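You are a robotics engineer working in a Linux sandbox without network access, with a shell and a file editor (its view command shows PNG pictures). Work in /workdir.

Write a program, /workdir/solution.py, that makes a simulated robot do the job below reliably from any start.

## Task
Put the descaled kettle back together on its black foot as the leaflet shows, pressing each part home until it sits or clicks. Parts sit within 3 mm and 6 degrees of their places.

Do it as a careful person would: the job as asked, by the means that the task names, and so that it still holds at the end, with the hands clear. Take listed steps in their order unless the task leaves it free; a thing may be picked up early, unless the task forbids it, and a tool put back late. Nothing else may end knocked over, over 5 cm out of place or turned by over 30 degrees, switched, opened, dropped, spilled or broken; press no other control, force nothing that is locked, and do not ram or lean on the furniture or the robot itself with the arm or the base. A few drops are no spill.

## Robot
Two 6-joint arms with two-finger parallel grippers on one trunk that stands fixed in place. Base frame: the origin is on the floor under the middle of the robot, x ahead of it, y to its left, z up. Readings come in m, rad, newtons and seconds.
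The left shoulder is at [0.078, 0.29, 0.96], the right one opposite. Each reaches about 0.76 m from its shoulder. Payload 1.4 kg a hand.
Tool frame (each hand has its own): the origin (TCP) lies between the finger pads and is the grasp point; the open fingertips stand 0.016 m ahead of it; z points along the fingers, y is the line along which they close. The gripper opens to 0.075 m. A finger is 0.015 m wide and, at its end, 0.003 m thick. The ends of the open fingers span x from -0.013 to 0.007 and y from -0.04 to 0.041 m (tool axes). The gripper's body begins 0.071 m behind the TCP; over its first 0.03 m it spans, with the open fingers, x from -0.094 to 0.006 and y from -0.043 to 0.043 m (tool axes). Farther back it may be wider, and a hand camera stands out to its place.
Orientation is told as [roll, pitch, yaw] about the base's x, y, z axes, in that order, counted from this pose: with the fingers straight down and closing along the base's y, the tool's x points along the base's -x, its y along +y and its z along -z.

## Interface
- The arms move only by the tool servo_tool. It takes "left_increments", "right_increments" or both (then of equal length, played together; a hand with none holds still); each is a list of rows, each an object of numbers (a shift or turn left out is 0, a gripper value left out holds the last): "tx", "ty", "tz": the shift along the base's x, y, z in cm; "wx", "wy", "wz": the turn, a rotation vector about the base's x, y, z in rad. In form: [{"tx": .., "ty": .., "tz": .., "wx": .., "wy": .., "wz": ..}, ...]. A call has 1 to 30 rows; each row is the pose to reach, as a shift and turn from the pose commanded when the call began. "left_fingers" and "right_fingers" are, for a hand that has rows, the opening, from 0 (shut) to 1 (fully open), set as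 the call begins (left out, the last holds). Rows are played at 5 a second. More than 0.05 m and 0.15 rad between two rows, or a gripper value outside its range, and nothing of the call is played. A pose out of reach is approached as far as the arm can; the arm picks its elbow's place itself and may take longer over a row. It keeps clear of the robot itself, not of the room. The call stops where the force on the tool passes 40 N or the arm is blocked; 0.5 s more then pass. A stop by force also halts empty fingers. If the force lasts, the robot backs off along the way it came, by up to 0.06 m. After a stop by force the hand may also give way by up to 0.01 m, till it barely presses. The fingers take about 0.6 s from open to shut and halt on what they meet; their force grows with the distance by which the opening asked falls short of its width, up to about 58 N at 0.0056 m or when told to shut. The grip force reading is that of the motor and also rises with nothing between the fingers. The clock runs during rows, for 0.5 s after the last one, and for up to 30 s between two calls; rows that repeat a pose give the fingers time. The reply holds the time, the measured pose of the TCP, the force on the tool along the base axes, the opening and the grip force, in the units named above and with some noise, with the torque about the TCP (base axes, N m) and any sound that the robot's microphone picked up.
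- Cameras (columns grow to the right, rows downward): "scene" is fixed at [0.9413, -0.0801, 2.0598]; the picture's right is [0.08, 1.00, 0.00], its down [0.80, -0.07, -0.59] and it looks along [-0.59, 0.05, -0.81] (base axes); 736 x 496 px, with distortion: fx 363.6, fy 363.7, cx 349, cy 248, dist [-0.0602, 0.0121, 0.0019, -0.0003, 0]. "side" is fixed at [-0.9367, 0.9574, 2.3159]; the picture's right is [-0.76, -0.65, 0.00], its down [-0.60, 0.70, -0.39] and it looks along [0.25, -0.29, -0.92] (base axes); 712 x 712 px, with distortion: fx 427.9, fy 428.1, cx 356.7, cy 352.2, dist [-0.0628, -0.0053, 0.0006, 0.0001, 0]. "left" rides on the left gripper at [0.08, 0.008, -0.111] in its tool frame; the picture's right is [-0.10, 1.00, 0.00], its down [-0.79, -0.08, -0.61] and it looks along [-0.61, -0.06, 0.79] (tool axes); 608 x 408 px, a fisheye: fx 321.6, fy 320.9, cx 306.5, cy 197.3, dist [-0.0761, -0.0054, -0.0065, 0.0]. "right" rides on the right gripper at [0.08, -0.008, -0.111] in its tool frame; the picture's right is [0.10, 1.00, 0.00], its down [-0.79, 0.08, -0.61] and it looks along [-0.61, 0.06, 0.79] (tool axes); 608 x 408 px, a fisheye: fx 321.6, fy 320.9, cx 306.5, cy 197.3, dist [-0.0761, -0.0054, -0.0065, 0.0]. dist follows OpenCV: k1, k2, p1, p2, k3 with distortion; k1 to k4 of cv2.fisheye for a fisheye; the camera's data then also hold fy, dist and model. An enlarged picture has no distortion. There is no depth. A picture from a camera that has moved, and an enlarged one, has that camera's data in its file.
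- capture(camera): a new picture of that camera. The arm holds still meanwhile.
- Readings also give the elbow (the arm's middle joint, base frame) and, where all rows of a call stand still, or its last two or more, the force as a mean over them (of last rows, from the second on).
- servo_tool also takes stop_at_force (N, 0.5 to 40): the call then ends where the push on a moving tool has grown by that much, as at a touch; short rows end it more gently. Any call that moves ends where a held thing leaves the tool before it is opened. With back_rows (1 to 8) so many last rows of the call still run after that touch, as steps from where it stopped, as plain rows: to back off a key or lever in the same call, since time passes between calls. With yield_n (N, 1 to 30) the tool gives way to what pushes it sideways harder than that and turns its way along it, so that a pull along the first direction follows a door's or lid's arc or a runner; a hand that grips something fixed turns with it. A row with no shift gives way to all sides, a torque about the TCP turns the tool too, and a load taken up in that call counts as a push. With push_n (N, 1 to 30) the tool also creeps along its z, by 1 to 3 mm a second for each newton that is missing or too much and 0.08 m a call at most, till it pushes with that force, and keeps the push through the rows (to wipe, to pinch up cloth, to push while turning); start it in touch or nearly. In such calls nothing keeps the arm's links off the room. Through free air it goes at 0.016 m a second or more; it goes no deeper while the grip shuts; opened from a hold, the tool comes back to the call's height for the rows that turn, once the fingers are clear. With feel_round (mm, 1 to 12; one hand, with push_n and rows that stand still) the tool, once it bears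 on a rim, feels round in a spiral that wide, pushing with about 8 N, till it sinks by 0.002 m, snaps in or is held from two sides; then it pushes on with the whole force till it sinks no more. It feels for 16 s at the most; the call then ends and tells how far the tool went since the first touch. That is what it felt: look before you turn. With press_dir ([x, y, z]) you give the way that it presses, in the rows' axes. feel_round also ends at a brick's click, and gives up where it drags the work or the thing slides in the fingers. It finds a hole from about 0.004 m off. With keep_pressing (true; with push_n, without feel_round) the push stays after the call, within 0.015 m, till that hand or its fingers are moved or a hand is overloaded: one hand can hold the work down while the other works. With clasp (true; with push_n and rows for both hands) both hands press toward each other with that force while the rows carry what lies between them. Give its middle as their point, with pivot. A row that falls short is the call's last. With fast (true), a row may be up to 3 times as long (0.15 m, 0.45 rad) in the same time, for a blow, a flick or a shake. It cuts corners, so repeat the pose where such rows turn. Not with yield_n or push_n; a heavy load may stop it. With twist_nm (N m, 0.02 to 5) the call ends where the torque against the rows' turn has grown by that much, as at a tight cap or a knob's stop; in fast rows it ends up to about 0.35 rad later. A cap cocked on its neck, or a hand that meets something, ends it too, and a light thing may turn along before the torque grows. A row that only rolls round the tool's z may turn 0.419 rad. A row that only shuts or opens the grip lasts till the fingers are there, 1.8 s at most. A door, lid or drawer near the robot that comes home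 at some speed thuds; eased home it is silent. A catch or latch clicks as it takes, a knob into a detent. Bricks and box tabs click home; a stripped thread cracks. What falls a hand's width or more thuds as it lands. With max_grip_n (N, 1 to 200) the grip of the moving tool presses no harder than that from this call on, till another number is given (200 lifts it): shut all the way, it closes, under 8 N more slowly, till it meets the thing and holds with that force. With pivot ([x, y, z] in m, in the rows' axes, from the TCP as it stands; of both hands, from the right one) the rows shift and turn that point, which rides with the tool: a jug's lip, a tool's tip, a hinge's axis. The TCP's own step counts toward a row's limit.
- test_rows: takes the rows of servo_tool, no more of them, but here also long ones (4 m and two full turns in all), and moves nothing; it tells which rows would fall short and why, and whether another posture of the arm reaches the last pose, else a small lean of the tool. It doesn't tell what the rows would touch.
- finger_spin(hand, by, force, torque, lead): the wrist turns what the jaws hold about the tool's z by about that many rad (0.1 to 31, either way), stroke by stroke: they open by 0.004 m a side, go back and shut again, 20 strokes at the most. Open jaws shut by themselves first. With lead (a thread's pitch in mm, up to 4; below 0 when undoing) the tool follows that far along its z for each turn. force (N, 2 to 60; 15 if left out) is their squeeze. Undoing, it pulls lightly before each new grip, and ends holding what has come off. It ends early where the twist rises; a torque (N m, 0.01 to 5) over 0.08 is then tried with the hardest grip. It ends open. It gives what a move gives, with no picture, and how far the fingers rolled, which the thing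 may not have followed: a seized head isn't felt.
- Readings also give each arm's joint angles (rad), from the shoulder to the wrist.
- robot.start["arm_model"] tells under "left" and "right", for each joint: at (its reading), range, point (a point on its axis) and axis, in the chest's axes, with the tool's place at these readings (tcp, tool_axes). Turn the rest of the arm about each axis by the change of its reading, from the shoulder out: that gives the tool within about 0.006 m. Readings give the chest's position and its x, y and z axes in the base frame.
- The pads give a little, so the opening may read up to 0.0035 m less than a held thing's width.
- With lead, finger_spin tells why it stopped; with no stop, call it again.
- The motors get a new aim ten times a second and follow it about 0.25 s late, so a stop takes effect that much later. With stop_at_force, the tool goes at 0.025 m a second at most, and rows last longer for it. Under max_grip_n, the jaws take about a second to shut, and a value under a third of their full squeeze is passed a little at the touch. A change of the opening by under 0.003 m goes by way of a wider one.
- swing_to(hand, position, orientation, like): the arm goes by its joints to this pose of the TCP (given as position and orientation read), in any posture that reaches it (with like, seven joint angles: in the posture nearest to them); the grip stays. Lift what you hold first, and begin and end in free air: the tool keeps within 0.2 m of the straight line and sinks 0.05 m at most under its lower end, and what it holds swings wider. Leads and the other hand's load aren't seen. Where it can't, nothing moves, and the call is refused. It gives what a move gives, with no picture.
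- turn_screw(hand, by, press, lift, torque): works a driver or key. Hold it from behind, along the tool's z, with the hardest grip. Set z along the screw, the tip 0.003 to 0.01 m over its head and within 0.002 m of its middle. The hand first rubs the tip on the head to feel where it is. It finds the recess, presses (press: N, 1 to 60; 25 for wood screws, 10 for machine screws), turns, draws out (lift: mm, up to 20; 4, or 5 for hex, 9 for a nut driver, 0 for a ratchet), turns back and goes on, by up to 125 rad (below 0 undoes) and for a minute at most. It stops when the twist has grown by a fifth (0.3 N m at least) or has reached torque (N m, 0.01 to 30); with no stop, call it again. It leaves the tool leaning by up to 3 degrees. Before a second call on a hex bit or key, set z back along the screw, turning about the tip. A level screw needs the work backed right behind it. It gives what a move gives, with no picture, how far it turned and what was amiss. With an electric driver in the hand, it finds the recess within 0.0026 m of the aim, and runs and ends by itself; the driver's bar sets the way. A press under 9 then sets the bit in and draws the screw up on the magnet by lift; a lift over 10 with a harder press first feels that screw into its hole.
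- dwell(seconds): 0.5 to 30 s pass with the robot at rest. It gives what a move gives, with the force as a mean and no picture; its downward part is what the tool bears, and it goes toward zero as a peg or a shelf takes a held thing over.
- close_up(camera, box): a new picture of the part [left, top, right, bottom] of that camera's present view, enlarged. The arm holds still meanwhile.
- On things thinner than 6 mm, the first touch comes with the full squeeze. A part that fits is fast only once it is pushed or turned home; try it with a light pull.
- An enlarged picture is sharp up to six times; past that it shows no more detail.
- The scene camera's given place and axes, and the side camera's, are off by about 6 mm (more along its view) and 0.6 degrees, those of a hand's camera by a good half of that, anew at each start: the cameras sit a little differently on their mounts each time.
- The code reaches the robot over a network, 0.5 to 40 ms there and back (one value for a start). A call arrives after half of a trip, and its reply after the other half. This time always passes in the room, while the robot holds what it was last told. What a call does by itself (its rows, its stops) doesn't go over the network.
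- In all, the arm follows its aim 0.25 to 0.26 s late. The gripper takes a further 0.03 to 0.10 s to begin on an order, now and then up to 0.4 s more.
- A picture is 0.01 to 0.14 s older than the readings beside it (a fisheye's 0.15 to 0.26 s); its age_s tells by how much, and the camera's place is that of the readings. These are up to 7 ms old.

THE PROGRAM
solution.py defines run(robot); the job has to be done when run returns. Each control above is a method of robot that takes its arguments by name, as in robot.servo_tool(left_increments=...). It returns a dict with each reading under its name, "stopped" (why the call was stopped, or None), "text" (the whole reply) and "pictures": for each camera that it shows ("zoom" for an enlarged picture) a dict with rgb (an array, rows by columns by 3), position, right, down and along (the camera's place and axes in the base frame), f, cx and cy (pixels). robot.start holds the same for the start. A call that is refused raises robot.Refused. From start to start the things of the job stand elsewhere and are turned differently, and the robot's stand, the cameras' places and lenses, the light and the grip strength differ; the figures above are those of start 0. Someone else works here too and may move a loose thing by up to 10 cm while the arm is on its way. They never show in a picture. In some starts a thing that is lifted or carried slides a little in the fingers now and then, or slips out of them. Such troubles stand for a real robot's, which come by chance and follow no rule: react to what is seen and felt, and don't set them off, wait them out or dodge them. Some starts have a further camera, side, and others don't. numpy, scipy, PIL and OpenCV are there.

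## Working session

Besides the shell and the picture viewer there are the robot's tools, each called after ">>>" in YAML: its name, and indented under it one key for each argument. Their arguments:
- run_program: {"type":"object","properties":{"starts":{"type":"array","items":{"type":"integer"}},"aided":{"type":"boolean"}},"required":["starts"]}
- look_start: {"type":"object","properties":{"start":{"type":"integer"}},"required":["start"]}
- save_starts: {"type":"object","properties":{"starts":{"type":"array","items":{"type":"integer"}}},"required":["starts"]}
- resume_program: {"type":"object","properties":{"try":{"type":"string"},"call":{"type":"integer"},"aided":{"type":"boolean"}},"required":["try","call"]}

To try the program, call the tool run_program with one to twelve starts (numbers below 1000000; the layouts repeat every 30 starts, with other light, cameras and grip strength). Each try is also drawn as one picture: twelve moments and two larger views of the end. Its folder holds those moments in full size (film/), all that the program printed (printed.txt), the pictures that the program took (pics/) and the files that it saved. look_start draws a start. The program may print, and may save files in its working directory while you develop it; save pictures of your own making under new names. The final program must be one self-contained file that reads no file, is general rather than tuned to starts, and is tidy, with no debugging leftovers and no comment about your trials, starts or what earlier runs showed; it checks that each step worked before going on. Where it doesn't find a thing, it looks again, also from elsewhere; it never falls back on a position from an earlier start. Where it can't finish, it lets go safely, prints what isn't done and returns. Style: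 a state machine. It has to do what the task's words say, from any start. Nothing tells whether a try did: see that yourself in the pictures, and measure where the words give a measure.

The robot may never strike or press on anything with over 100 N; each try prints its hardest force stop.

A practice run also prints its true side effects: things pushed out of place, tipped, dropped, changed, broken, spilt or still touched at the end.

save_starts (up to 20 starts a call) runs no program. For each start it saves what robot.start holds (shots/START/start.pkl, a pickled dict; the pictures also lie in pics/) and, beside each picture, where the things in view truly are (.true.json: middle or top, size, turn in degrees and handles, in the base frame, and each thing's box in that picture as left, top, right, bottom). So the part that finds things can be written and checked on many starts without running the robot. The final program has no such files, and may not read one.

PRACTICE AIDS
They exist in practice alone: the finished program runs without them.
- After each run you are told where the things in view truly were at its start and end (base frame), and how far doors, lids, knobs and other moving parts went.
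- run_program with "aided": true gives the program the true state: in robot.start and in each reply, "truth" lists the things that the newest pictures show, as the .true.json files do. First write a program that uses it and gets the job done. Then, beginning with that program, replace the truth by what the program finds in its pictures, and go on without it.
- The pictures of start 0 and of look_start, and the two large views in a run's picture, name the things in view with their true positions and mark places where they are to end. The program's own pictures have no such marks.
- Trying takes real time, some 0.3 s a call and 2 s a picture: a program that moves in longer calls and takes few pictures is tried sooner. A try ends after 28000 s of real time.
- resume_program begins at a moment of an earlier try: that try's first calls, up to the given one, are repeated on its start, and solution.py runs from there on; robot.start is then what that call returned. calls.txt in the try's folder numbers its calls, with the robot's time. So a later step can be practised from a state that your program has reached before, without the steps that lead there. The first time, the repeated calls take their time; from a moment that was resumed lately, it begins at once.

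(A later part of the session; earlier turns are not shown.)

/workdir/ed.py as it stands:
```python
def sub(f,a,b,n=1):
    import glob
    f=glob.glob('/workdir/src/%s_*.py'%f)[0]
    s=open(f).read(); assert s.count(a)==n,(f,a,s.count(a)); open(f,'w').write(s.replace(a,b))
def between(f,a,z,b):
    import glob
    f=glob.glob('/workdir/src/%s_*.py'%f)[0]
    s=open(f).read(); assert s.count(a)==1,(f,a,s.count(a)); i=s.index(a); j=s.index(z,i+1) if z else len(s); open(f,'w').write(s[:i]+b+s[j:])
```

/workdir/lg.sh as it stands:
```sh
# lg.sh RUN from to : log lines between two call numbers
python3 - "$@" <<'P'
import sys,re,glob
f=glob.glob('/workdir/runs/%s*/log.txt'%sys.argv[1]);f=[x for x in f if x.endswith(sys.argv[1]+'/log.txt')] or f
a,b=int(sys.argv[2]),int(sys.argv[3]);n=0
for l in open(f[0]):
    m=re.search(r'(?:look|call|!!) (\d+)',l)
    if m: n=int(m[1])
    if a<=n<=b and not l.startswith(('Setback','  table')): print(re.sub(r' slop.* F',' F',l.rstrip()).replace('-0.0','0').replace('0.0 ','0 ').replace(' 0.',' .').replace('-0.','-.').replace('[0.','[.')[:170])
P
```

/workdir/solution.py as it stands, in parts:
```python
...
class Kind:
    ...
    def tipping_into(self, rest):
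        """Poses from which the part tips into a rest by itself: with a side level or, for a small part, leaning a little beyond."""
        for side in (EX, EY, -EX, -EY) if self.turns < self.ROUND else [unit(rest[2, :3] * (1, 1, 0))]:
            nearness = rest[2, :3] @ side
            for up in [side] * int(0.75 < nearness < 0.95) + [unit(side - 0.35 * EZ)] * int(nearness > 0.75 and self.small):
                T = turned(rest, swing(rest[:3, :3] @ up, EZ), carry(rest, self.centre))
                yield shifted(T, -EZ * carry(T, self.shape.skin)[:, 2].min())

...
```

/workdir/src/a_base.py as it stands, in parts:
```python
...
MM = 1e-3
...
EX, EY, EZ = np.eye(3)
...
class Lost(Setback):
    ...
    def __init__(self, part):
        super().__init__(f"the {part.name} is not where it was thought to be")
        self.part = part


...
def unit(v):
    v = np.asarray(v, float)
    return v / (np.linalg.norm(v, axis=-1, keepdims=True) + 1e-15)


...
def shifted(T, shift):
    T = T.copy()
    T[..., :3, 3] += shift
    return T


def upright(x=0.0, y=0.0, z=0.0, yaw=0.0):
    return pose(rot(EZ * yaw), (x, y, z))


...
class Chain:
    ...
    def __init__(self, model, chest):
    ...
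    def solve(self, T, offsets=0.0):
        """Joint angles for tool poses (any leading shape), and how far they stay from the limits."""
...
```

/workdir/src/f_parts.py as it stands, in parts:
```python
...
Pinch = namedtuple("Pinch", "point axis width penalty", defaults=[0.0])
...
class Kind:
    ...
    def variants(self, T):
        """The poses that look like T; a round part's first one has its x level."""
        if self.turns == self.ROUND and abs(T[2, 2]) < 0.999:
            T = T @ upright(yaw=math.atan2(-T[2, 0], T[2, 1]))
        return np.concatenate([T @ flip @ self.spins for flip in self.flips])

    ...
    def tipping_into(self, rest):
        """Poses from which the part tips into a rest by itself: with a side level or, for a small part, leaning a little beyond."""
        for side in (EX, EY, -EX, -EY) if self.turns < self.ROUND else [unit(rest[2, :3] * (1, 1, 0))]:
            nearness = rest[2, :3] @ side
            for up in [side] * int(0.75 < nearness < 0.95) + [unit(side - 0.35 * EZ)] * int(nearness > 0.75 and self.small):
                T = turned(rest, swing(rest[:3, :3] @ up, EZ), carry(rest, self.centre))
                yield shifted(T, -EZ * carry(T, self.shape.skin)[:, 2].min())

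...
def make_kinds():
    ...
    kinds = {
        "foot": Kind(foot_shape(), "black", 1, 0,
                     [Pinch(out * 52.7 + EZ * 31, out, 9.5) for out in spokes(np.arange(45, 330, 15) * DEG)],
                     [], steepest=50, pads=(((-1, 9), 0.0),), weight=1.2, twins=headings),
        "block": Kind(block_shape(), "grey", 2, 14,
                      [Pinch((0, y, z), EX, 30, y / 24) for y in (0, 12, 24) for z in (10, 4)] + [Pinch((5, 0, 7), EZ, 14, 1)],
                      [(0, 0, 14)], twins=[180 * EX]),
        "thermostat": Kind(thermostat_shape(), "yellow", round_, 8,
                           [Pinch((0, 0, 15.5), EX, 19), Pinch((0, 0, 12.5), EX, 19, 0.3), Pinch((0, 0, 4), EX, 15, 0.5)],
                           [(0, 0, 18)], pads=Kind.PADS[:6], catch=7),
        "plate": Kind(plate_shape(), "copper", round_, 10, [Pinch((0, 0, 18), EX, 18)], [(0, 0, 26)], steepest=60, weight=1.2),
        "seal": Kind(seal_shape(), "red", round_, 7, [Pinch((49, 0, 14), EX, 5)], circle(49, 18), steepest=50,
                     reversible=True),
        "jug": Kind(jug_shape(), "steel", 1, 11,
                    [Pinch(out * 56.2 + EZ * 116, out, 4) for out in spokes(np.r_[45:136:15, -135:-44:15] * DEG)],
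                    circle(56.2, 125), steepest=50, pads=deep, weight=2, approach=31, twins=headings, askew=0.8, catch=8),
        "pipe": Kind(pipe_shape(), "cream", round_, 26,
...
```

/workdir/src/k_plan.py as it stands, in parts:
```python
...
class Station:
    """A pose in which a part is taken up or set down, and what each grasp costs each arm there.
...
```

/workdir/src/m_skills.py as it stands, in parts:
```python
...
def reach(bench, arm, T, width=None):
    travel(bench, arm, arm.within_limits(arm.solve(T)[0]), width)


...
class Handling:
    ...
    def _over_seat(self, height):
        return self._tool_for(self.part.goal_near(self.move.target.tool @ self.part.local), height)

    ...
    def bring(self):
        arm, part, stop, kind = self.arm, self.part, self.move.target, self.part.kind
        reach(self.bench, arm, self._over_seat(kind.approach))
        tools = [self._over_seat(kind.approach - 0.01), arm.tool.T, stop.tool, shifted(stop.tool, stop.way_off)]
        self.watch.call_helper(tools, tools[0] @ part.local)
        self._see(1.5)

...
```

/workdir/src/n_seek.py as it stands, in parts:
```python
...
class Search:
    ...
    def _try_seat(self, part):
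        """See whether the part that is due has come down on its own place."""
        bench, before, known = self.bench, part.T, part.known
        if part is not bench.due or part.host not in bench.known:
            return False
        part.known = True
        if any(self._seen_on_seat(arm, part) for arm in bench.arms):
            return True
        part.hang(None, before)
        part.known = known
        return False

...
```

```bash
cd /workdir && cat src/k_plan.py; grep -n "def hand_balls" -B25 -A25 src/g_arm.py src/j_room.py | cut -d- -f3- | head -90
```

```text
# ---------------------------------------------------------------- planning

BACK_OFFS = np.array([30, 36, 42, 50, 58, 66]) * MM
HAND_CORNERS = np.array([(7, 3, 16), (-6, 3, 16), (-90, 24, -50), (7, 24, -50), (96, 0, -98), (103, 0, -114)]) * MM

# A hold at one end of a move: the part's pose, the tool's, the jaws' opening there, the empty
# hand's way off, and the height that is free for the full hand.
Stop = namedtuple("Stop", "part tool opening way_off rise")
Move = namedtuple("Move", "cost arm grasp source target")
# What all moves of a part cost, the first of them, and whether that ends at the part's place.
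Plan = namedtuple("Plan", "cost move final")


def tightness(free):
    """What it costs to have only so much room."""
    return 2.5 * np.maximum(0, 1 - free / (4.5 * MM)) ** 2


class Station:
    """A pose in which a part is taken up or set down, and what each grasp costs each arm there.

    The pose comes in variants that serve alike. The costs start as lower bounds; clearance is
    checked only for the holds that get a chance, and so is the hand's view of a part that it takes.
    """

    def __init__(self, rooms, kind, poses, rise, gaps, extra=0.0):
        self.rooms, self.kind, self.poses, self.gaps = rooms, kind, poses, gaps
        self.rise, self.stops = np.broadcast_to(rise, len(poses)), {}
        ups = np.tensordot(poses[:, 2], kind.tools, (1, 1))[..., None]
        half = kind.widths[:, None] / 2 + HAND_CORNERS[:, 1]
        heights = (ups[:, :, 3] + ups[:, :, 0] * HAND_CORNERS[:, 0] - np.abs(ups[:, :, 1]) * half
                   + ups[:, :, 2] * HAND_CORNERS[:, 2])
        free = heights.min(-1) - rooms[0].bench.ground(carry(poses[0], kind.centre), -0.02)
        rows, columns = np.nonzero((free > 0.7 * MM) & (ups[:, :, 2, 0] < 0.2))
        tools = poses[rows] @ kind.tools[columns]
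        ends = np.array([tools, shifted(tools, -BACK_OFFS[0] * tools[:, :3, 2]), shifted(tools, np.outer(self.rise[rows], EZ))])
        self.cramp = tightness(free.clip(0)).astype(np.float16)
        common = 0.8 * np.arccos(np.clip(-tools[:, 2, 2], -1, 1)) ** 2 + self.cramp[rows, columns]
        self.costs = np.full((len(rooms), *free.shape), np.inf, np.float16)
        for costs, room in zip(self.costs, rooms):
            margin = room.arm.solve(ends)[1].min(0).clip(0)
            costs[rows, columns] = np.where(margin > 0.07, common + 1.5 * np.exp(-margin / 0.15) + 0.1 * np.exp(-margin), np.inf)
        self.costs += np.reshape(extra, (-1, 1))
        self.least = self.costs.astype(np.float32).min(1).ravel()

    def charge(self, holds, more):
        """Add to the cost of some holds, and keep the row of each arm's each grasp's least cost up to date."""
        self.costs[holds] += more
        self.least.reshape(2, -1)[:, holds[-1]] = self.costs[:, :, holds[-1]].min(1)

    def hold(self, choice):
        """Arm, variant and grasp for a place in that row."""
        side, column = divmod(choice, len(self.kind.grasps))
        return side, int(self.costs[side, :, column].argmin()), column

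    def _blindness(self, room, stop):
        """What it costs if other things hide the part from the hand's camera."""
        if not stop or self.gaps is not Planner.TAKING:
            return 0.0
        eye, there = (stop.tool @ room.arm.camera.local)[:3, 3], Frame(stop.part, shape=self.kind.shape)
        seen = min(share_seen(there, eye + shift, room.bodies + room.bench.boards) for shift in (0, stop.way_off))
        return np.interp(seen, (0.25, 0.5, 0.8), (8, 1.5, 0))

    def check(self, hold):
        """Put a hold's clearance and view into its cost."""
        side, row, column = hold
        room, grasp, T = self.rooms[side], self.kind.grasps[column], self.poses[row]
        tool, best = T @ grasp.tool, (np.inf, None)

        def clearance(opening, shifts):
            joints, _ = room.arm.solve(np.array([shifted(tool, shift) for shift in shifts]))
            return room.clearance(joints, hand_balls(opening), 6 * MM).min()

        def own_clearance(opening, shifts):
            balls = hand_balls(opening)
            centres = carry(grasp.tool, balls[:, :3]) + (np.array(shifts) @ T[:3, :3])[:, None]
            return (self.kind.tree.query(centres, distance_upper_bound=0.04)[0] - balls[:, 3]).min()

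        closes = own_clearance(grasp.width + 4 * MM, [tool[:3, 2] * MM]) > 0
        carried = closes and clearance(grasp.width + 2 * min(self.gaps), [np.zeros(3)])
        if carried > MM:
            carried = clearance(grasp.width, np.outer(np.linspace(0, self.rise[row], 2 + int(self.rise[row] / 0.01)), EZ))
        for number, way in enumerate((-tool[:3, 2], EZ) if carried > MM else ()):
            length = next((length for length in BACK_OFFS if own_clearance(0.0, [way * length]) > 9 * MM), None)
            if not length or room.arm.solve(shifted(tool, way * length))[1] < 0.04:
                continue
            shifts = np.outer(np.linspace(0, length, 2 + int(length / 0.009)), way)
            for rank, gap_ in enumerate(self.gaps):
                opening = min(grasp.width + 2 * gap_, WIDEST)
                if (0.3 * (rank + number) + tightness(carried) < best[0]
                        and own_clearance(opening, shifts) > 0.5 * gap_ - 0.5 * MM):
                    free = min(carried, clearance(opening, shifts))
                    cost = 0.3 * (rank + number) + tightness(free)
                    if free > MM and cost < best[0]:
                        best = cost, Stop(T, tool, opening, way * length, self.rise[row])
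        self.charge(hold, max(best[0] - self.cramp[row, column], 0) + self._blindness(room, best[1]))
        self.stops[hold] = best[1]


def best_move(source, target, limit=9.0):
    """The cheapest arm and grasp that serve at two stations, if one is below a limit."""
    kind = source.kind
    while True:
        totals = source.least + target.least + np.tile(kind.penalties, 2)
        choice = int(totals.argmin())
        if totals[choice] >= limit:
            return None
        holds = [(station, station.hold(choice)) for station in (source, target)]
        unchecked = [(station, hold) for station, hold in holds if hold not in station.stops]
        if not unchecked:
            side, _, column = source.hold(choice)
            return Move(totals[choice], source.rooms[side].arm, kind.grasps[column],
                        *[station.stops[hold] for station, hold in holds])
        Station.check(*unchecked[-1])


class Planner:
    """Chooses the moves that bring one part to its place, by way of the table where one grasp will not do.

    The kettle is reckoned with as it will stand when the part is due. For a part that is in a hand
    already, the first move keeps to that hand and its hold.
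    """

    TAKING = np.array([7, 4.5, 2.8]) * MM
    LEAVING = np.array([4, 2.2]) * MM
    STOP_COST, EASY, HARD, HOPELESS = 1.5, 3.0, 4.5, 30.0

    def __init__(self, bench, part, keep_off=()):
        self.bench, self.part, self.keep_off = bench, part, keep_off
        holder, finals = bench.holder(part), bench.finals(bench.site)
        present = holder and Grasp(inv(part.local), inv(part.local)[:3, 3], holder.width + MM, 3.0)
        self.kind = part.kind.with_holds(part.spurned, present)
        others = [body for body in bench.lying if part not in body.line()]
        coming = [Frame(finals[body], shape=body.shape) for body in bench.parts[:bench.parts.index(part)] if not body.seated]
        self.now, self.then = ([Room(bench, arm, bodies, [bench.other(arm).parked]) for arm in bench.arms]
                               for bodies in (others, others + coming))
        self.source, self.seat = self.taking(self.now), self.seating(finals[part])
        if holder:
            hold = bench.arms.index(holder), 0, len(self.kind.grasps) - 1
            self.source.charge(np.s_[:, :, :], np.inf)
            self.source.costs[hold], self.source.stops[hold] = 0, None
            self.source.charge(hold, -self.kind.penalties[-1])
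            self.seat.charge(np.s_[:, :, -1], 3 * self.kind.wariness[-1])

    def taking(self, rooms):
        skin = carry(self.part.T, self.kind.shape.skin)
        things = rooms[0].coarse.data
        beside = things[cKDTree(skin[:, :2]).query(things[:, :2], distance_upper_bound=0.008)[0] < 1, 2]
        rise = np.clip(beside.max(initial=0) + 0.014 - skin[:, 2].min(), 0.022, 0.05)
        return Station(rooms, self.kind, self.kind.variants(self.part.T), rise, self.TAKING)

    def seating(self, goal):
        kind = self.kind
        drops = np.repeat(kind.drops, kind.turns)
        poses = shifted(np.tile(goal @ kind.spins, (len(kind.drops), 1, 1)), np.outer(drops, EZ))
        return Station(self.then, kind, poses, kind.approach - drops, self.LEAVING, np.minimum(150 * drops, 0.5 + 20 * drops))

    def table_stops(self):
        """For level places with room about them: where the part is let go, where it then lies, and what that stop costs."""
        bench, kind = self.bench, self.kind
        things = cKDTree(np.vstack([self.now[0].coarse.data, bench.kettle_at(bench.site), *self.keep_off])[:, :2])

        def space(points, margin):
            level = bench.in_zone(points, margin + 0.02) & (bench.ground(points, margin) == bench.ground(points, -margin))
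            return things.query(points[:, :2])[0] * level

        spots = np.array(list(itertools.product(np.arange(0.25, 0.6, 0.015), np.arange(-0.54, 0.5, 0.015), [0.0])))
        spots[:, 2] = bench.ground(spots)
        reach = np.max([np.linalg.norm((spots - arm.chain.points[0])[:, :2], axis=1) for arm in bench.arms], axis=0)
        spaces = space(spots, kind.girth + 6 * MM) - kind.girth
        worth = np.where(spaces > 0.012, 3 - 2 * np.exp(-spaces / 0.04) - 0.5 * (reach > 0.56) - np.abs(spots[:, 0] - 0.43), 0)
        outline, stops = kind.shape.skin[kind.shape.skin_rank < 300 / len(kind.shape.skin)], []
        for _ in range(12):
            if worth.any():
                spot = spots[worth.argmax()]
                worth[np.linalg.norm(spots - spot, axis=1) < 0.085] = 0
                for rest, shakiness in kind.steady_rests:
                    for yaw in kind.yaws(rest, 20):
                        T = upright(*spot, yaw) @ rest
                        room = space(carry(T, outline), 5 * MM).min()
                        if room > 0.012:
                            fallen = [upright(*spot, yaw) @ way for way in [rest, *kind.tipping_into(rest)]]
                            lying, *tipping = [Station(self.then, kind, kind.variants(T), 0.022, self.TAKING) for T in fallen]
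                            cost = self.STOP_COST + shakiness + 2 * math.exp(-room / 0.012)
                            stops += [(lying, lying, cost)] + [(station, lying, cost + 3) for station in tipping]
        return stops

    def direct(self, source):
        move = best_move(source, self.seat)
        return Plan(move.cost if move else self.HOPELESS, move, True)

    def by_way_of_table(self, source, limit, dead_end=np.inf):
        """The cheapest chain of moves with at least one stop; a chain that ends on the table costs a dead end more."""
        ends, starts, extras = zip((self.seat, self.seat, 0.0), *self.table_stops())
        best, extras, penalties = Plan(limit, None, False), np.float32(extras), np.float32(np.tile(self.kind.penalties, 2))
        for round_ in range(120):
            onward, successors = np.r_[0, extras[1:] + dead_end].astype(np.float32), {}
            for _ in range(3):
                before = onward.copy()
                in_hand = penalties + functools.reduce(np.minimum,
                                                       (end.least + cost for end, cost in zip(ends, before) if cost < best.cost))
                for i, start in enumerate(starts):
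                    totals = start.least + in_hand
                    choice = totals.argmin()
                    if totals[choice] + extras[i] < onward[i] - 1e-3:
                        onward[i], successors[i] = totals[choice] + extras[i], (choice, before)
            taken = source.least + penalties
            totals = np.r_[np.inf, onward[1:]] + [(end.least + taken).min() for end in ends]
            chain = [totals.argmin()]
            if totals.min() > best.cost - 0.2 - 0.03 * round_:
                break
            while chain[-1] in successors:
                choice, costs = successors.pop(chain[-1])
                chain.append((costs + [end.least[choice] for end in ends]).argmin())
            moves = [best_move(start, ends[i]) for start, i in zip([source] + [starts[i] for i in chain], chain)]
            if all(moves):
                cost = sum(move.cost for move in moves) + extras[chain].sum() + (dead_end if chain[-1] else 0)
                best = min(best, Plan(cost, moves[0], False), key=lambda plan: plan.cost)
        return best

    def to_seat(self):
        plan = self.direct(self.source)
        detour = plan.cost > self.EASY and self.by_way_of_table(self.source, plan.cost - 0.5)
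        return detour if detour and detour.move else plan

    def aside(self, limit=HOPELESS):
        return self.by_way_of_table(self.source, limit, dead_end=10)

    def early(self):
        """A move to make now, if the kettle would leave the part hard to take."""
        source = self.taking(self.then)
        later = self.direct(source).cost
        if later > self.HARD:
            later = self.by_way_of_table(source, later).cost
        return self.by_way_of_table(self.source, later - 1) if later > self.HARD else Plan(later, None, False)


def in_the_way(bench, site, room=0.018):
    """The loose parts that would leave less than some room about the kettle; tall ones need more."""
    kettle = cKDTree(bench.kettle_at(site)[:, :2])
    skins = {part: carry(part.T, part.shape.skin) for part in bench.lying if part is not bench.foot}
    return [part for part, skin in skins.items()
            if kettle.query(skin[:, :2])[0].min() < room + 0.032 * (skin[:, 2].max() > TABLE_TOP + 0.06)]


def choose_site(bench):
    """Where the foot is to stand: on the bare table in reach of both arms, turned so that the right one can put in the handle."""
    shoulder = bench.arms[1].chain.points[0]
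    choices = []
    for x, y in itertools.product(np.arange(0.38, 0.46, 0.015), np.arange(-0.13, 0.08, 0.01)):
        spot = np.array([x, y, TABLE_TOP])
        away = (spot - shoulder)[:2]
        site = upright(*spot, math.atan2(away[1], away[0]) + np.interp(norm(away), (0.38, 0.5), (22, 34)) * DEG)
        if bench.in_zone(spot, 0.068) and bench.ground(carry(site, bench.foot.shape.skin), 0.012).max() < TABLE_TOP + MM:
            beyond = max(norm((spot - arm.chain.points[0])[:2]) - reach for arm, reach in zip(bench.arms, (0.38, 0.35)))
            strain = (beyond / 0.06) ** 2
            choices.append((strain + 0.6 * len(in_the_way(bench, site)), site))
    if not choices:
        raise Setback("there is no room for the kettle between the boards")
    return min(choices, key=lambda choice: choice[0])[1]


def next_move(bench, due):
    """The part to move next for the sake of the one that is due, and its plan."""
    held = next((arm.held for arm in bench.arms if arm.held), None)
    if held:
        planner = Planner(bench, held)
        plan = held is due and planner.to_seat()
        return held, plan if plan and plan.move else planner.aside()
    if due is bench.foot:
        for room, method in ((0.018, Planner.aside), (0.13, Planner.early)):
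            for part in in_the_way(bench, bench.site, room):
                plan = method(Planner(bench, part))
                if plan.move:
                    return part, plan
    plan = Planner(bench, due).to_seat()
    if plan.move:
        return due, plan
    skin = carry(due.T, due.shape.skin)
    apart = {part: part.kind.tree.query(carry(inv(part.T), skin[::5]))[0].min() - part.middle[2] + TABLE_TOP
             for part in bench.lying if not part.seated and part is not due}
    for part in sorted(apart, key=apart.get):
        clearing = apart[part] < 0.03 and Planner(bench, part, [around(due, 0.07)]).aside()
        if clearing and clearing.move:
            return part, clearing
    return due, plan


# -------------------------------------------------------------------- arms

def finger_balls():
    """Spheres (x, y, z, radius) that fill one finger; the ones farther back are padded."""
    balls, z = [], 14.5
    while z > -66:
        back, inner, outer = (np.interp(-z, -FINGER[:, 0], FINGER[:, k]) for k in (1, 2, 3))
        radius = (outer - inner) / 2
        back = min(back, -7) if z > -48 else -90
        for x in np.linspace(back + radius, FINGER_FRONT - radius, round((FINGER_FRONT - back) / radius / 1.8)):
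            balls.append((x, outer - radius, z, radius + max(0, -z - 10) * 0.06))
        z -= 1.5 * radius
    return np.array(balls) * MM


FINGER_BALLS = finger_balls()
PALM_BALLS = np.array([(x, y, -77, 19) for x in (-77, -55, -33, -11) for y in (-32, -11, 11, 32)]
                      + [(-44, 0, z, 38) for z in (-105, -135, -165, -200)]
                      + [(80, 0, -114, 25), (55, 0, -105, 14), (35, 0, -100, 14), (10, 0, -95, 16)]) * MM


src/g_arm.py:24:def hand_balls(width):
    finger = FINGER_BALLS + (0, width / 2, 0, 0)
    return np.vstack([finger, finger * (1, -1, 1, 1), PALM_BALLS])


def eased(length, pace):
    """Shares of a way for each row, at no more than a pace: a soft start and a softer end."""
    count = math.ceil(1.75 * length / pace) + 3
    left = 1 - np.arange(1, count + 1) / count
    return 1 - left ** 3 * (4 - 3 * left)


class Lag:
    """How far each joint stays behind its aim: a steady part, and friction against its last move."""

    FRICTION = np.array([4, 14, 6, 3, 5, 6]) * 1e-3
    BOUNDS = np.column_stack([np.full(6, -0.03), 0.3 * FRICTION]), np.column_stack([np.full(6, 0.03), 3.5 * FRICTION])

    def __init__(self):
        self.values = np.column_stack([np.zeros(6), self.FRICTION])
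        self.covariance = np.zeros((6, 2, 2))
        self.forget(4)

    def forget(self, amount):
        self.covariance += amount * np.array([np.diag([0.003, 0.07 * friction]) ** 2 for friction in self.FRICTION])
```

```bash
cd /workdir && cat /tmp/d.py; cat /tmp/e.py; grep -n "class Missing" -B14 -A5 src/a_base.py; grep -n "class Part" -A60 src/h_bench.py
```

```text
exec(open('/workdir/rp.py').read())
DBG=0
for s in sys.argv[1:]:
    t=time.time();b=surveyed(s.replace(':','_start'));b.site=choose_site(b);o=['%s site %s %.0f'%(s,b.site[:2,3],heading(b.site)/DEG)]
    for due in b.parts:
        for k in range(5 if due.name in ("rocker cap","handle") else 0):
            t0=time.time();p,(c,m,f)=next_move(b,due)
            if not m:
                o.append('%s NONE at %s up %s %.0fs'%(due.name,due.middle,due.T[2,:3],time.time()-t0));t0=time.time();N=Nudging(b,due)
                r=next(((a,sh,x) for a,sh in N._shifts() for x in N._strokes(a,sh)),None)
                if not r: o.append('NO NUDGE %.0fs'%(time.time()-t0));break
                a,sh,(T,stroke)=r;o.append('NUDGE %s %s tip %s z %s x %s route %s %.0fs'%(a.name,sh,(carry(T,FINGERTIP)-N.centre*(1,1,0))/MM,T[:3,2],T[:3,0],route_to(b,a,a.displaced(a.solve(T)[0],EZ*HOVER),0.) is not None,time.time()-t0));due.local=shifted(due.T,sh);continue
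            if not f or m.cost>3.3: o.append('%s%s %s'%(p.kind.name,'' if f else '>%s/%.0f(%.1f %.0fs)'%(m.target.part[:2,3],math.acos(np.clip(m.target.part[2,2],-1,1))/DEG,c,time.time()-t0),mv(m)))
            p.local=m.target.tool@inv(inv(p.T)@m.source.tool)
            if f: break
        due.hang(due.host,due.goal if due.host else b.site);due.seated=True
    print('\n  '.join(o),'; %.0fs'%(time.time()-t),flush=True)
def run(robot):
    pickle.dump(robot.start, open('start.pkl', 'wb')); LIMIT[0] = 700
    T = {(t['name']): t['centre'] for t in robot.start['truth']}
    def go():
        j = Job(Spy(robot)); j.survey(); b = j.bench; b.site = choose_site(b)
        def odd(p):
            d = min(norm((p.middle - a.chain.points[0])[:2]) for a in b.arms)
            return (d > .6 and p.kind.name in ('plate', 'handle', 'filter')) or (p.kind.small and p.T[2, 2] < .3)
        keep = [p for p in b.parts if odd(p)]; print([p.name for p in keep])
        Bench.due = property(lambda s: keep[0] if keep else None); j.inspected = True
        take = Job.take
        def take2(j):
            if j.final: print('!! READY', keep.pop(0).name, mv(j.handling.move)); return State.CHOOSE
            return take(j)
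        Job.take = take2
        j.run(State.CHOOSE)
    quiet(go)
31-
32-
33-class Setback(Exception):
34-    """A step did not go as meant: the job has to look again and plan anew."""
35-
36-
37-class Crowded(Setback):
38-    """The arms are too near to each other."""
39-
40-
41-class Awkward(Setback):
42-    """The chosen grasp does not serve."""
43-
44-
45:class Missing(Setback):
46-    """A whole search has not turned up a part."""
47-
48-
49-class Lost(Setback):
50-    """A part is not where it was believed to be."""
10:class Part(Frame):
11-    def __init__(self, name, kind, host, seat):
12-        super().__init__(np.eye(4), None, doubt((2, 2, 0.3), (0.1, 0.1, 1.5)), kind.shape)
13-        self.name, self.kind, self.host = name, kind, host
14-        self.seat = upright(*np.multiply(seat, MM)) if host else None
15-        self.known = self.pushed = self.seated = False
16-        self.spurned, self.last_sight = [], (np.zeros(3), 0.0)
17-
18-    @property
19-    def goal(self):
20-        return self.host.T @ self.seat
21-
22-    def goal_near(self, T):
23-        """Of the seated poses that look alike, the one nearest to T."""
24-        return self.kind.nearest(self.goal, T)
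25-
26-    def seat_near(self):
27-        """The same for where the part is, in its host's frame."""
28-        return inv(self.host.T) @ self.goal_near(self.T)
29-
30-    def miss(self):
31-        """Shift and turn from the part's seat to where it is."""
32-        return gap(self.goal_near(self.T), self.T)
33-
34-    def within(self, height, aside, degrees):
35-        """Whether the part is that near to its seat."""
36-        shift, turn = self.miss()
37-        return shift[2] < height and norm(shift[:2]) < aside and norm(turn) < degrees * DEG
38-
39-    @property
40-    def entered(self):
41-        return self.host is not None and self.within(self.kind.inside, 4 * MM, 9)
42-
43-
44-class Bench:
45-    """What the robot believes about the table, the boards, the parts and its own arms."""
46-
47-    # The room on the table and the leaflet's near left corner, from the middle of the board with the holders.
48-    ROOM = np.array([(-0.198, 0.31), (-0.285, 0.85)])
49-    LEAFLET_CORNER = np.array([0.235, 0.36])
50-
51-    def __init__(self, robot):
52-        self.robot = robot
53-        self.arms = [Arm(robot, name) for name in ("left", "right")]
54-        self.rack = Frame(np.eye(4), shape=board_shape(HOLDERS.values()))
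55-        self.boards = [self.rack, Frame(np.eye(4), shape=board_shape())]
56-        self.stand = Frame(np.eye(4), shape=Shape(40).box("any", (-90, STAND[0]), (-460, 460), (780, STAND[1])).finish())
57-        kinds, named = make_kinds(), {}
58-        for name, kind, host, seat in LEAFLET:
59-            named[name] = Part(name, kinds[kind], named.get(host), seat)
60-        self.kinds, self.parts, self.foot = kinds, list(named.values()), named["foot"]
61-        self.site, self.elbow_room, self.catches_given_up = None, 0.022, 0
62-
63-    @property
64-    def due(self):
65-        return next((part for part in self.parts if not part.seated), None)
66-
67-    @property
68-    def known(self):
69-        return [part for part in self.parts if part.known and (self.foot.known or self.foot not in part.line())]
70-
```

```bash
cd /workdir && sh lg.sh 039_start24 1 400 | grep -v "^  look" | cut -c1-170 | tail -70
```

```text
  search handle 1 .46 (array([.68, .14, .75]), array([-.13,  .99,  .05])) call 16
  search limescale filter 1 .49 (array([.58, .16, .75]), array([-.68,  .73, 06])) call 16
['handle']
== CHOOSE handle  call 60  t 100 cpu 40 MB 301
== CHOOSE handle  call 75  t 166 cpu 45 MB 301
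handle l2.7[39/7 39/7] pinch [ .  . 55.] pad [.  .  9.5] from [.58 .1  .75] to [.51 .35 .76] rise 22 call 79
  grip 17.3 force 32
  bear 1: Fz 3.0 short [.6 -.2 1.8]
== CHOOSE handle  call 102  t 217 cpu 51 MB 301
handle l0.8[1/7 1/7] pinch [-12.   . 110.] pad [-1.  .  6.] from [.51 .35 .76] to [.53 .23 .75] rise 22 call 106
  grip 45.5 force 34
  bear 1: Fz 4.5 short [-.3 .3 2.0]
== CHOOSE handle  call 129  t 271 cpu 56 MB 301
handle l1.1[1/7 1/7] pinch [ .  . 75.] pad [-1.  .  8.] from [.54 .23 .75] to [.53 .23 .75] rise 22 call 133
  grip 17.4 force 33
  bear 1: Fz 3.7 short [-.4 .1 1.3]
== CHOOSE handle  call 151  t 300 cpu 60 MB 301
handle l0.7[2/7 1/7] pinch [-12.   . 110.] pad [-1.  .  8.] from [.53 .23 .75] to [.53 .23 .75] rise 22 call 155
  grip 45.6 force 32
  bear 1: Fz 4.4 short [-.9 .6 1.6]
== CHOOSE handle  call 173  t 329 cpu 64 MB 301
handle l1.1[0/7 1/7] pinch [ .  . 75.] pad [-1.  .  8.] from [.53 .24 .75] to [.53 .23 .75] rise 22 call 177
  grip 17.4 force 32
  bear 1: Fz 4.2 short [-.7 .3 1.3]
== CHOOSE handle  call 195  t 358 cpu 68 MB 301
handle l0.7[2/7 1/7] pinch [-12.   . 110.] pad [-1.  .  8.] from [.53 .23 .75] to [.53 .23 .75] rise 22 call 199
  grip 45.6 force 33
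  bear 1: Fz 4.8 short [-1.8 .2 1.6]
== CHOOSE handle  call 216  t 386 cpu 72 MB 301
handle l1.0[1/7 1/7] pinch [ .  . 75.] pad [-1.  .  8.] from [.53 .23 .75] to [.53 .23 .75] rise 22 call 220
  grip 17.4 force 32
  bear 1: Fz 3.6 short [-1.1 .3 1.5]
== CHOOSE handle  call 239  t 416 cpu 76 MB 301
handle r5.0[51/7 38/4] pinch [ .  . 35.] pad [ .  . 11.] from [.53 .23 .75] to [.43 .07 .78] rise 23 call 243
!! READY handle r5.0[51/7 38/4] pinch [ .  . 35.] pad [ .  . 11.]
== CHOOSE   call 243  t 416 cpu 79 MB 301
Not done: foot, control block, first thermostat, second thermostat, heating plate, seal ring, jug, steam pipe, limescale filter, water gauge, handle, switch block, rocker
```

```bash
cd /workdir && PYTHONPATH=. python3 - <<'E'
from ed import *
sub('f','Pinch((0, 0, 4), EX, 15, 0.5)],','Pinch((0, 0, 9.5), EX, 19, 0.5)],')
sub('h','self.known = self.pushed = self.seated = False','self.known = self.brought = self.pushed = self.seated = False')
sub('m','''self.move.target, self.part.kind
        reach(self.bench, arm, self._over_seat(kind.approach))''','''self.move.target, self.part.kind
        part.brought = True
        reach(self.bench, arm, self._over_seat(kind.approach))''')
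sub('n','''        """See whether the part that is due has come down on its own place."""''','''        """See whether the part that is due, once on its way to its place, has come down there."""''')
sub('n','if part is not bench.due or part.host not in bench.known:','if part is not bench.due or not part.brought or part.host not in bench.known:')
sub('a','"""A whole search has not turned up a part."""','"""A part is not to be had: a whole search has not turned it up, or no hand gets at it."""')
sub('k','def __init__(self, rooms, kind, poses, rise, gaps, extra=0.0):','def __init__(self, rooms, kind, poses, rise, gaps, extra=0.0, slack=0.0):')
sub('k','''            margin = room.arm.solve(ends)[1].min(0).clip(0)
''','''            farther = slack * unit(poses[0, :3, 3] - room.arm.chain.points[0])
            margin = room.arm.solve(shifted(ends, farther))[1].min(0).clip(0)
''')
sub('k','''and so is the hand's view of a part that it takes.
''','''and so is the hand's view of a part that it takes.
    The slack is how much farther from the arm the part may come to lie.
''')
sub('k','''                            fallen = [upright(*spot, yaw) @ way for way in [rest, *kind.tipping_into(rest)]]
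                            lying, *tipping = [Station(self.then, kind, kind.variants(T), 0.022, self.TAKING) for T in fallen]
''','''                            ways = [kind.variants(upright(*spot, yaw) @ way) for way in [rest, *kind.tipping_into(rest)]]
                            lying, *tipping = [Station(self.then, kind, way, 0.022, self.TAKING, slack=4 * MM) for way in ways]
''')
E
grep -n "def shifted" -A6 src/a_base.py; ls -d */ | head; ls runs 2>/dev/null | tail -3; nproc; free -g | head -2
```

```text
94:def shifted(T, shift):
95-    T = T.copy()
96-    T[..., :3, 3] += shift
97-    return T
98-
99-
100-def upright(x=0.0, y=0.0, z=0.0, yaw=0.0):
__pycache__/
bak/
pics/
runs/
shots/
src/
start0/
039_start24
039_start26
039_start27
2
               total        used        free      shared  buff/cache   available
Mem:               3           0           3           0           0           3
```

```bash
cd /workdir && cat lg.sh; cat mkfinal.sh; d=$(ls -d */037_start20 | head -1); p=$(dirname $d); for r in $p/037_start* $p/034_start*; do echo $r $(stat -c %y $r/pics/$(ls $r/pics | head -1) | cut -c12-16) $(stat -c %y $r/printed.txt | cut -c12-16) $(wc -l < $r/calls.txt); done
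```

```text
# lg.sh RUN from to : log lines between two call numbers
python3 - "$@" <<'P'
import sys,re,glob
f=glob.glob('/workdir/runs/%s*/log.txt'%sys.argv[1]);f=[x for x in f if x.endswith(sys.argv[1]+'/log.txt')] or f
a,b=int(sys.argv[2]),int(sys.argv[3]);n=0
for l in open(f[0]):
    m=re.search(r'(?:look|call|!!) (\d+)',l)
    if m: n=int(m[1])
    if a<=n<=b and not l.startswith(('Setback','  table')): print(re.sub(r' slop.* F',' F',l.rstrip()).replace('-0.0','0').replace('0.0 ','0 ').replace(' 0.',' .').replace('-0.','-.').replace('[0.','[.')[:170])
P
cd /workdir; cat src/[a-x]_*.py > solution.py; python3 -m py_compile solution.py
runs/037_start20 00:00 16:52 1111
runs/037_start21 00:00 16:34 702
runs/037_start22 00:00 17:01 1339
runs/037_start23 00:00 16:23 467
runs/037_start24 00:00 16:37 820
runs/037_start25 00:00 16:44 886
runs/037_start26 00:00 16:21 306
runs/037_start27 00:00 16:43 820
runs/037_start28 00:00 16:44 914
runs/037_start29 00:00 16:41 808
runs/034_start71 00:00 14:05 874
runs/034_start90 00:00 14:12 1002
runs/034_start91 00:00 14:06 898
runs/034_start92 00:00 14:17 1212
runs/034_start93 00:00 14:04 897
runs/034_start94 00:00 14:10 1034
runs/034_start95 00:00 14:11 987
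runs/034_start96 00:00 14:12 1055
runs/034_start97 00:00 14:08 952
runs/034_start98 00:00 14:10 985
runs/034_start99 00:00 14:09 928
```

```bash
cd /workdir && grep -n "brought\|slack" src/*.py | cut -c1-160; sed -e 's/("rocker cap","handle")/("second thermostat","first thermostat")/' /tmp/d.py > /tmp/d2.py; timeout 150 python3 /tmp/d2.py 039:26 2>&1 | tail -12 | cut -c1-220; awk 'length>131{print FILENAME": "FNR" "length}' src/[a-x]_*.py; grep -n "DBG" src/[a-x]_*.py
```

```text
src/c_shape.py:185:    def hides(self, eye, points, owners=None, slack=0.4 * MM):
src/c_shape.py:197:                hidden[near] = meets(data, eye, rays[near], reach[near] - slack)
src/e_fit.py:109:                free[free] = ~body.shape.hides(eye, own, slack=0.8 * MM)
src/e_fit.py:184:    def pulls(self, slack):
src/e_fit.py:187:        width = max(1.3 * self.grain, slack * self.reach)
src/e_fit.py:223:        for slack in (0.6, 0.4, 0.25, 0.15):
src/e_fit.py:227:                points, gradient, residual, weight = match.pulls(slack)
src/g_arm.py:262:    def settle(self, T, slack, point=(0, 0, 0)):
src/g_arm.py:263:        """Correct, with as few joints as will do, until a point of the tool is within a slack of where a
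src/g_arm.py:265:        slack = np.take(slack, [0, 0, 1, 2, 2, 3]) * np.repeat([MM, DEG], 3)
src/g_arm.py:267:            miss = np.r_[carry(T, point) - carry(self.tool.T, point), gap(self.tool.T, T)[1]] / slack
src/g_arm.py:270:            if norm((miss * slack)[:3]) > 5 * MM or norm((miss * slack)[3:]) > 3 * DEG:
src/g_arm.py:273:            J = self.chain.jacobian(self.q, point) / slack[:, None]
src/g_arm.py:275:            costs = [norm(miss - J @ step) ** 2 + norm(self.UNSTEADY[team] / 1.5 / slack[0]) ** 2
src/h_bench.py:15:        self.known = self.brought = self.pushed = self.seated = False
src/k_plan.py:26:    The slack is how much farther from the arm the part may come to lie.
src/k_plan.py:29:    def __init__(self, rooms, kind, poses, rise, gaps, extra=0.0, slack=0.0):
src/k_plan.py:44:            farther = slack * unit(poses[0, :3, 3] - room.arm.chain.points[0])
src/k_plan.py:187:                            lying, *tipping = [Station(self.then, kind, way, 0.022, self.TAKING, slack=4 * MM) for way in ways]
src/m_skills.py:261:        part.brought = True
src/n_seek.py:59:        if part is not bench.due or not part.brought or part.host not in bench.known:
039:26 site [ 0.38 -0.02] 68
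  thermostat>[0.31 0.19]/109(11.1 14s) r3.1[20/7 51/7]
  thermostat>[0.4  0.22]/73(6.2 11s) l1.1[9/7 27/7] ; 64s
src/f_parts.py: 201 132
```

```bash
cd /workdir && PYTHONPATH=. python3 - <<'E'
from ed import *
sub('f','"""Poses from which the part tips into a rest by itself: with a side level or, for a small part, leaning a little beyond."""','"""Poses from which the part tips into a rest by itself: with a side level or, if it is small, a little beyond."""')
E
sh mkfinal.sh && rm -rf bak/src_pre40 && cp -r src bak/src_pre40 && cp solution.py bak/solution_040.py && tail -5 solution.py && python3 -c "
import solution" && (python3 -m pyflakes solution.py 2>/dev/null | head)
```

```text
        return State.END


def run(robot):
    Job(robot).run()
```

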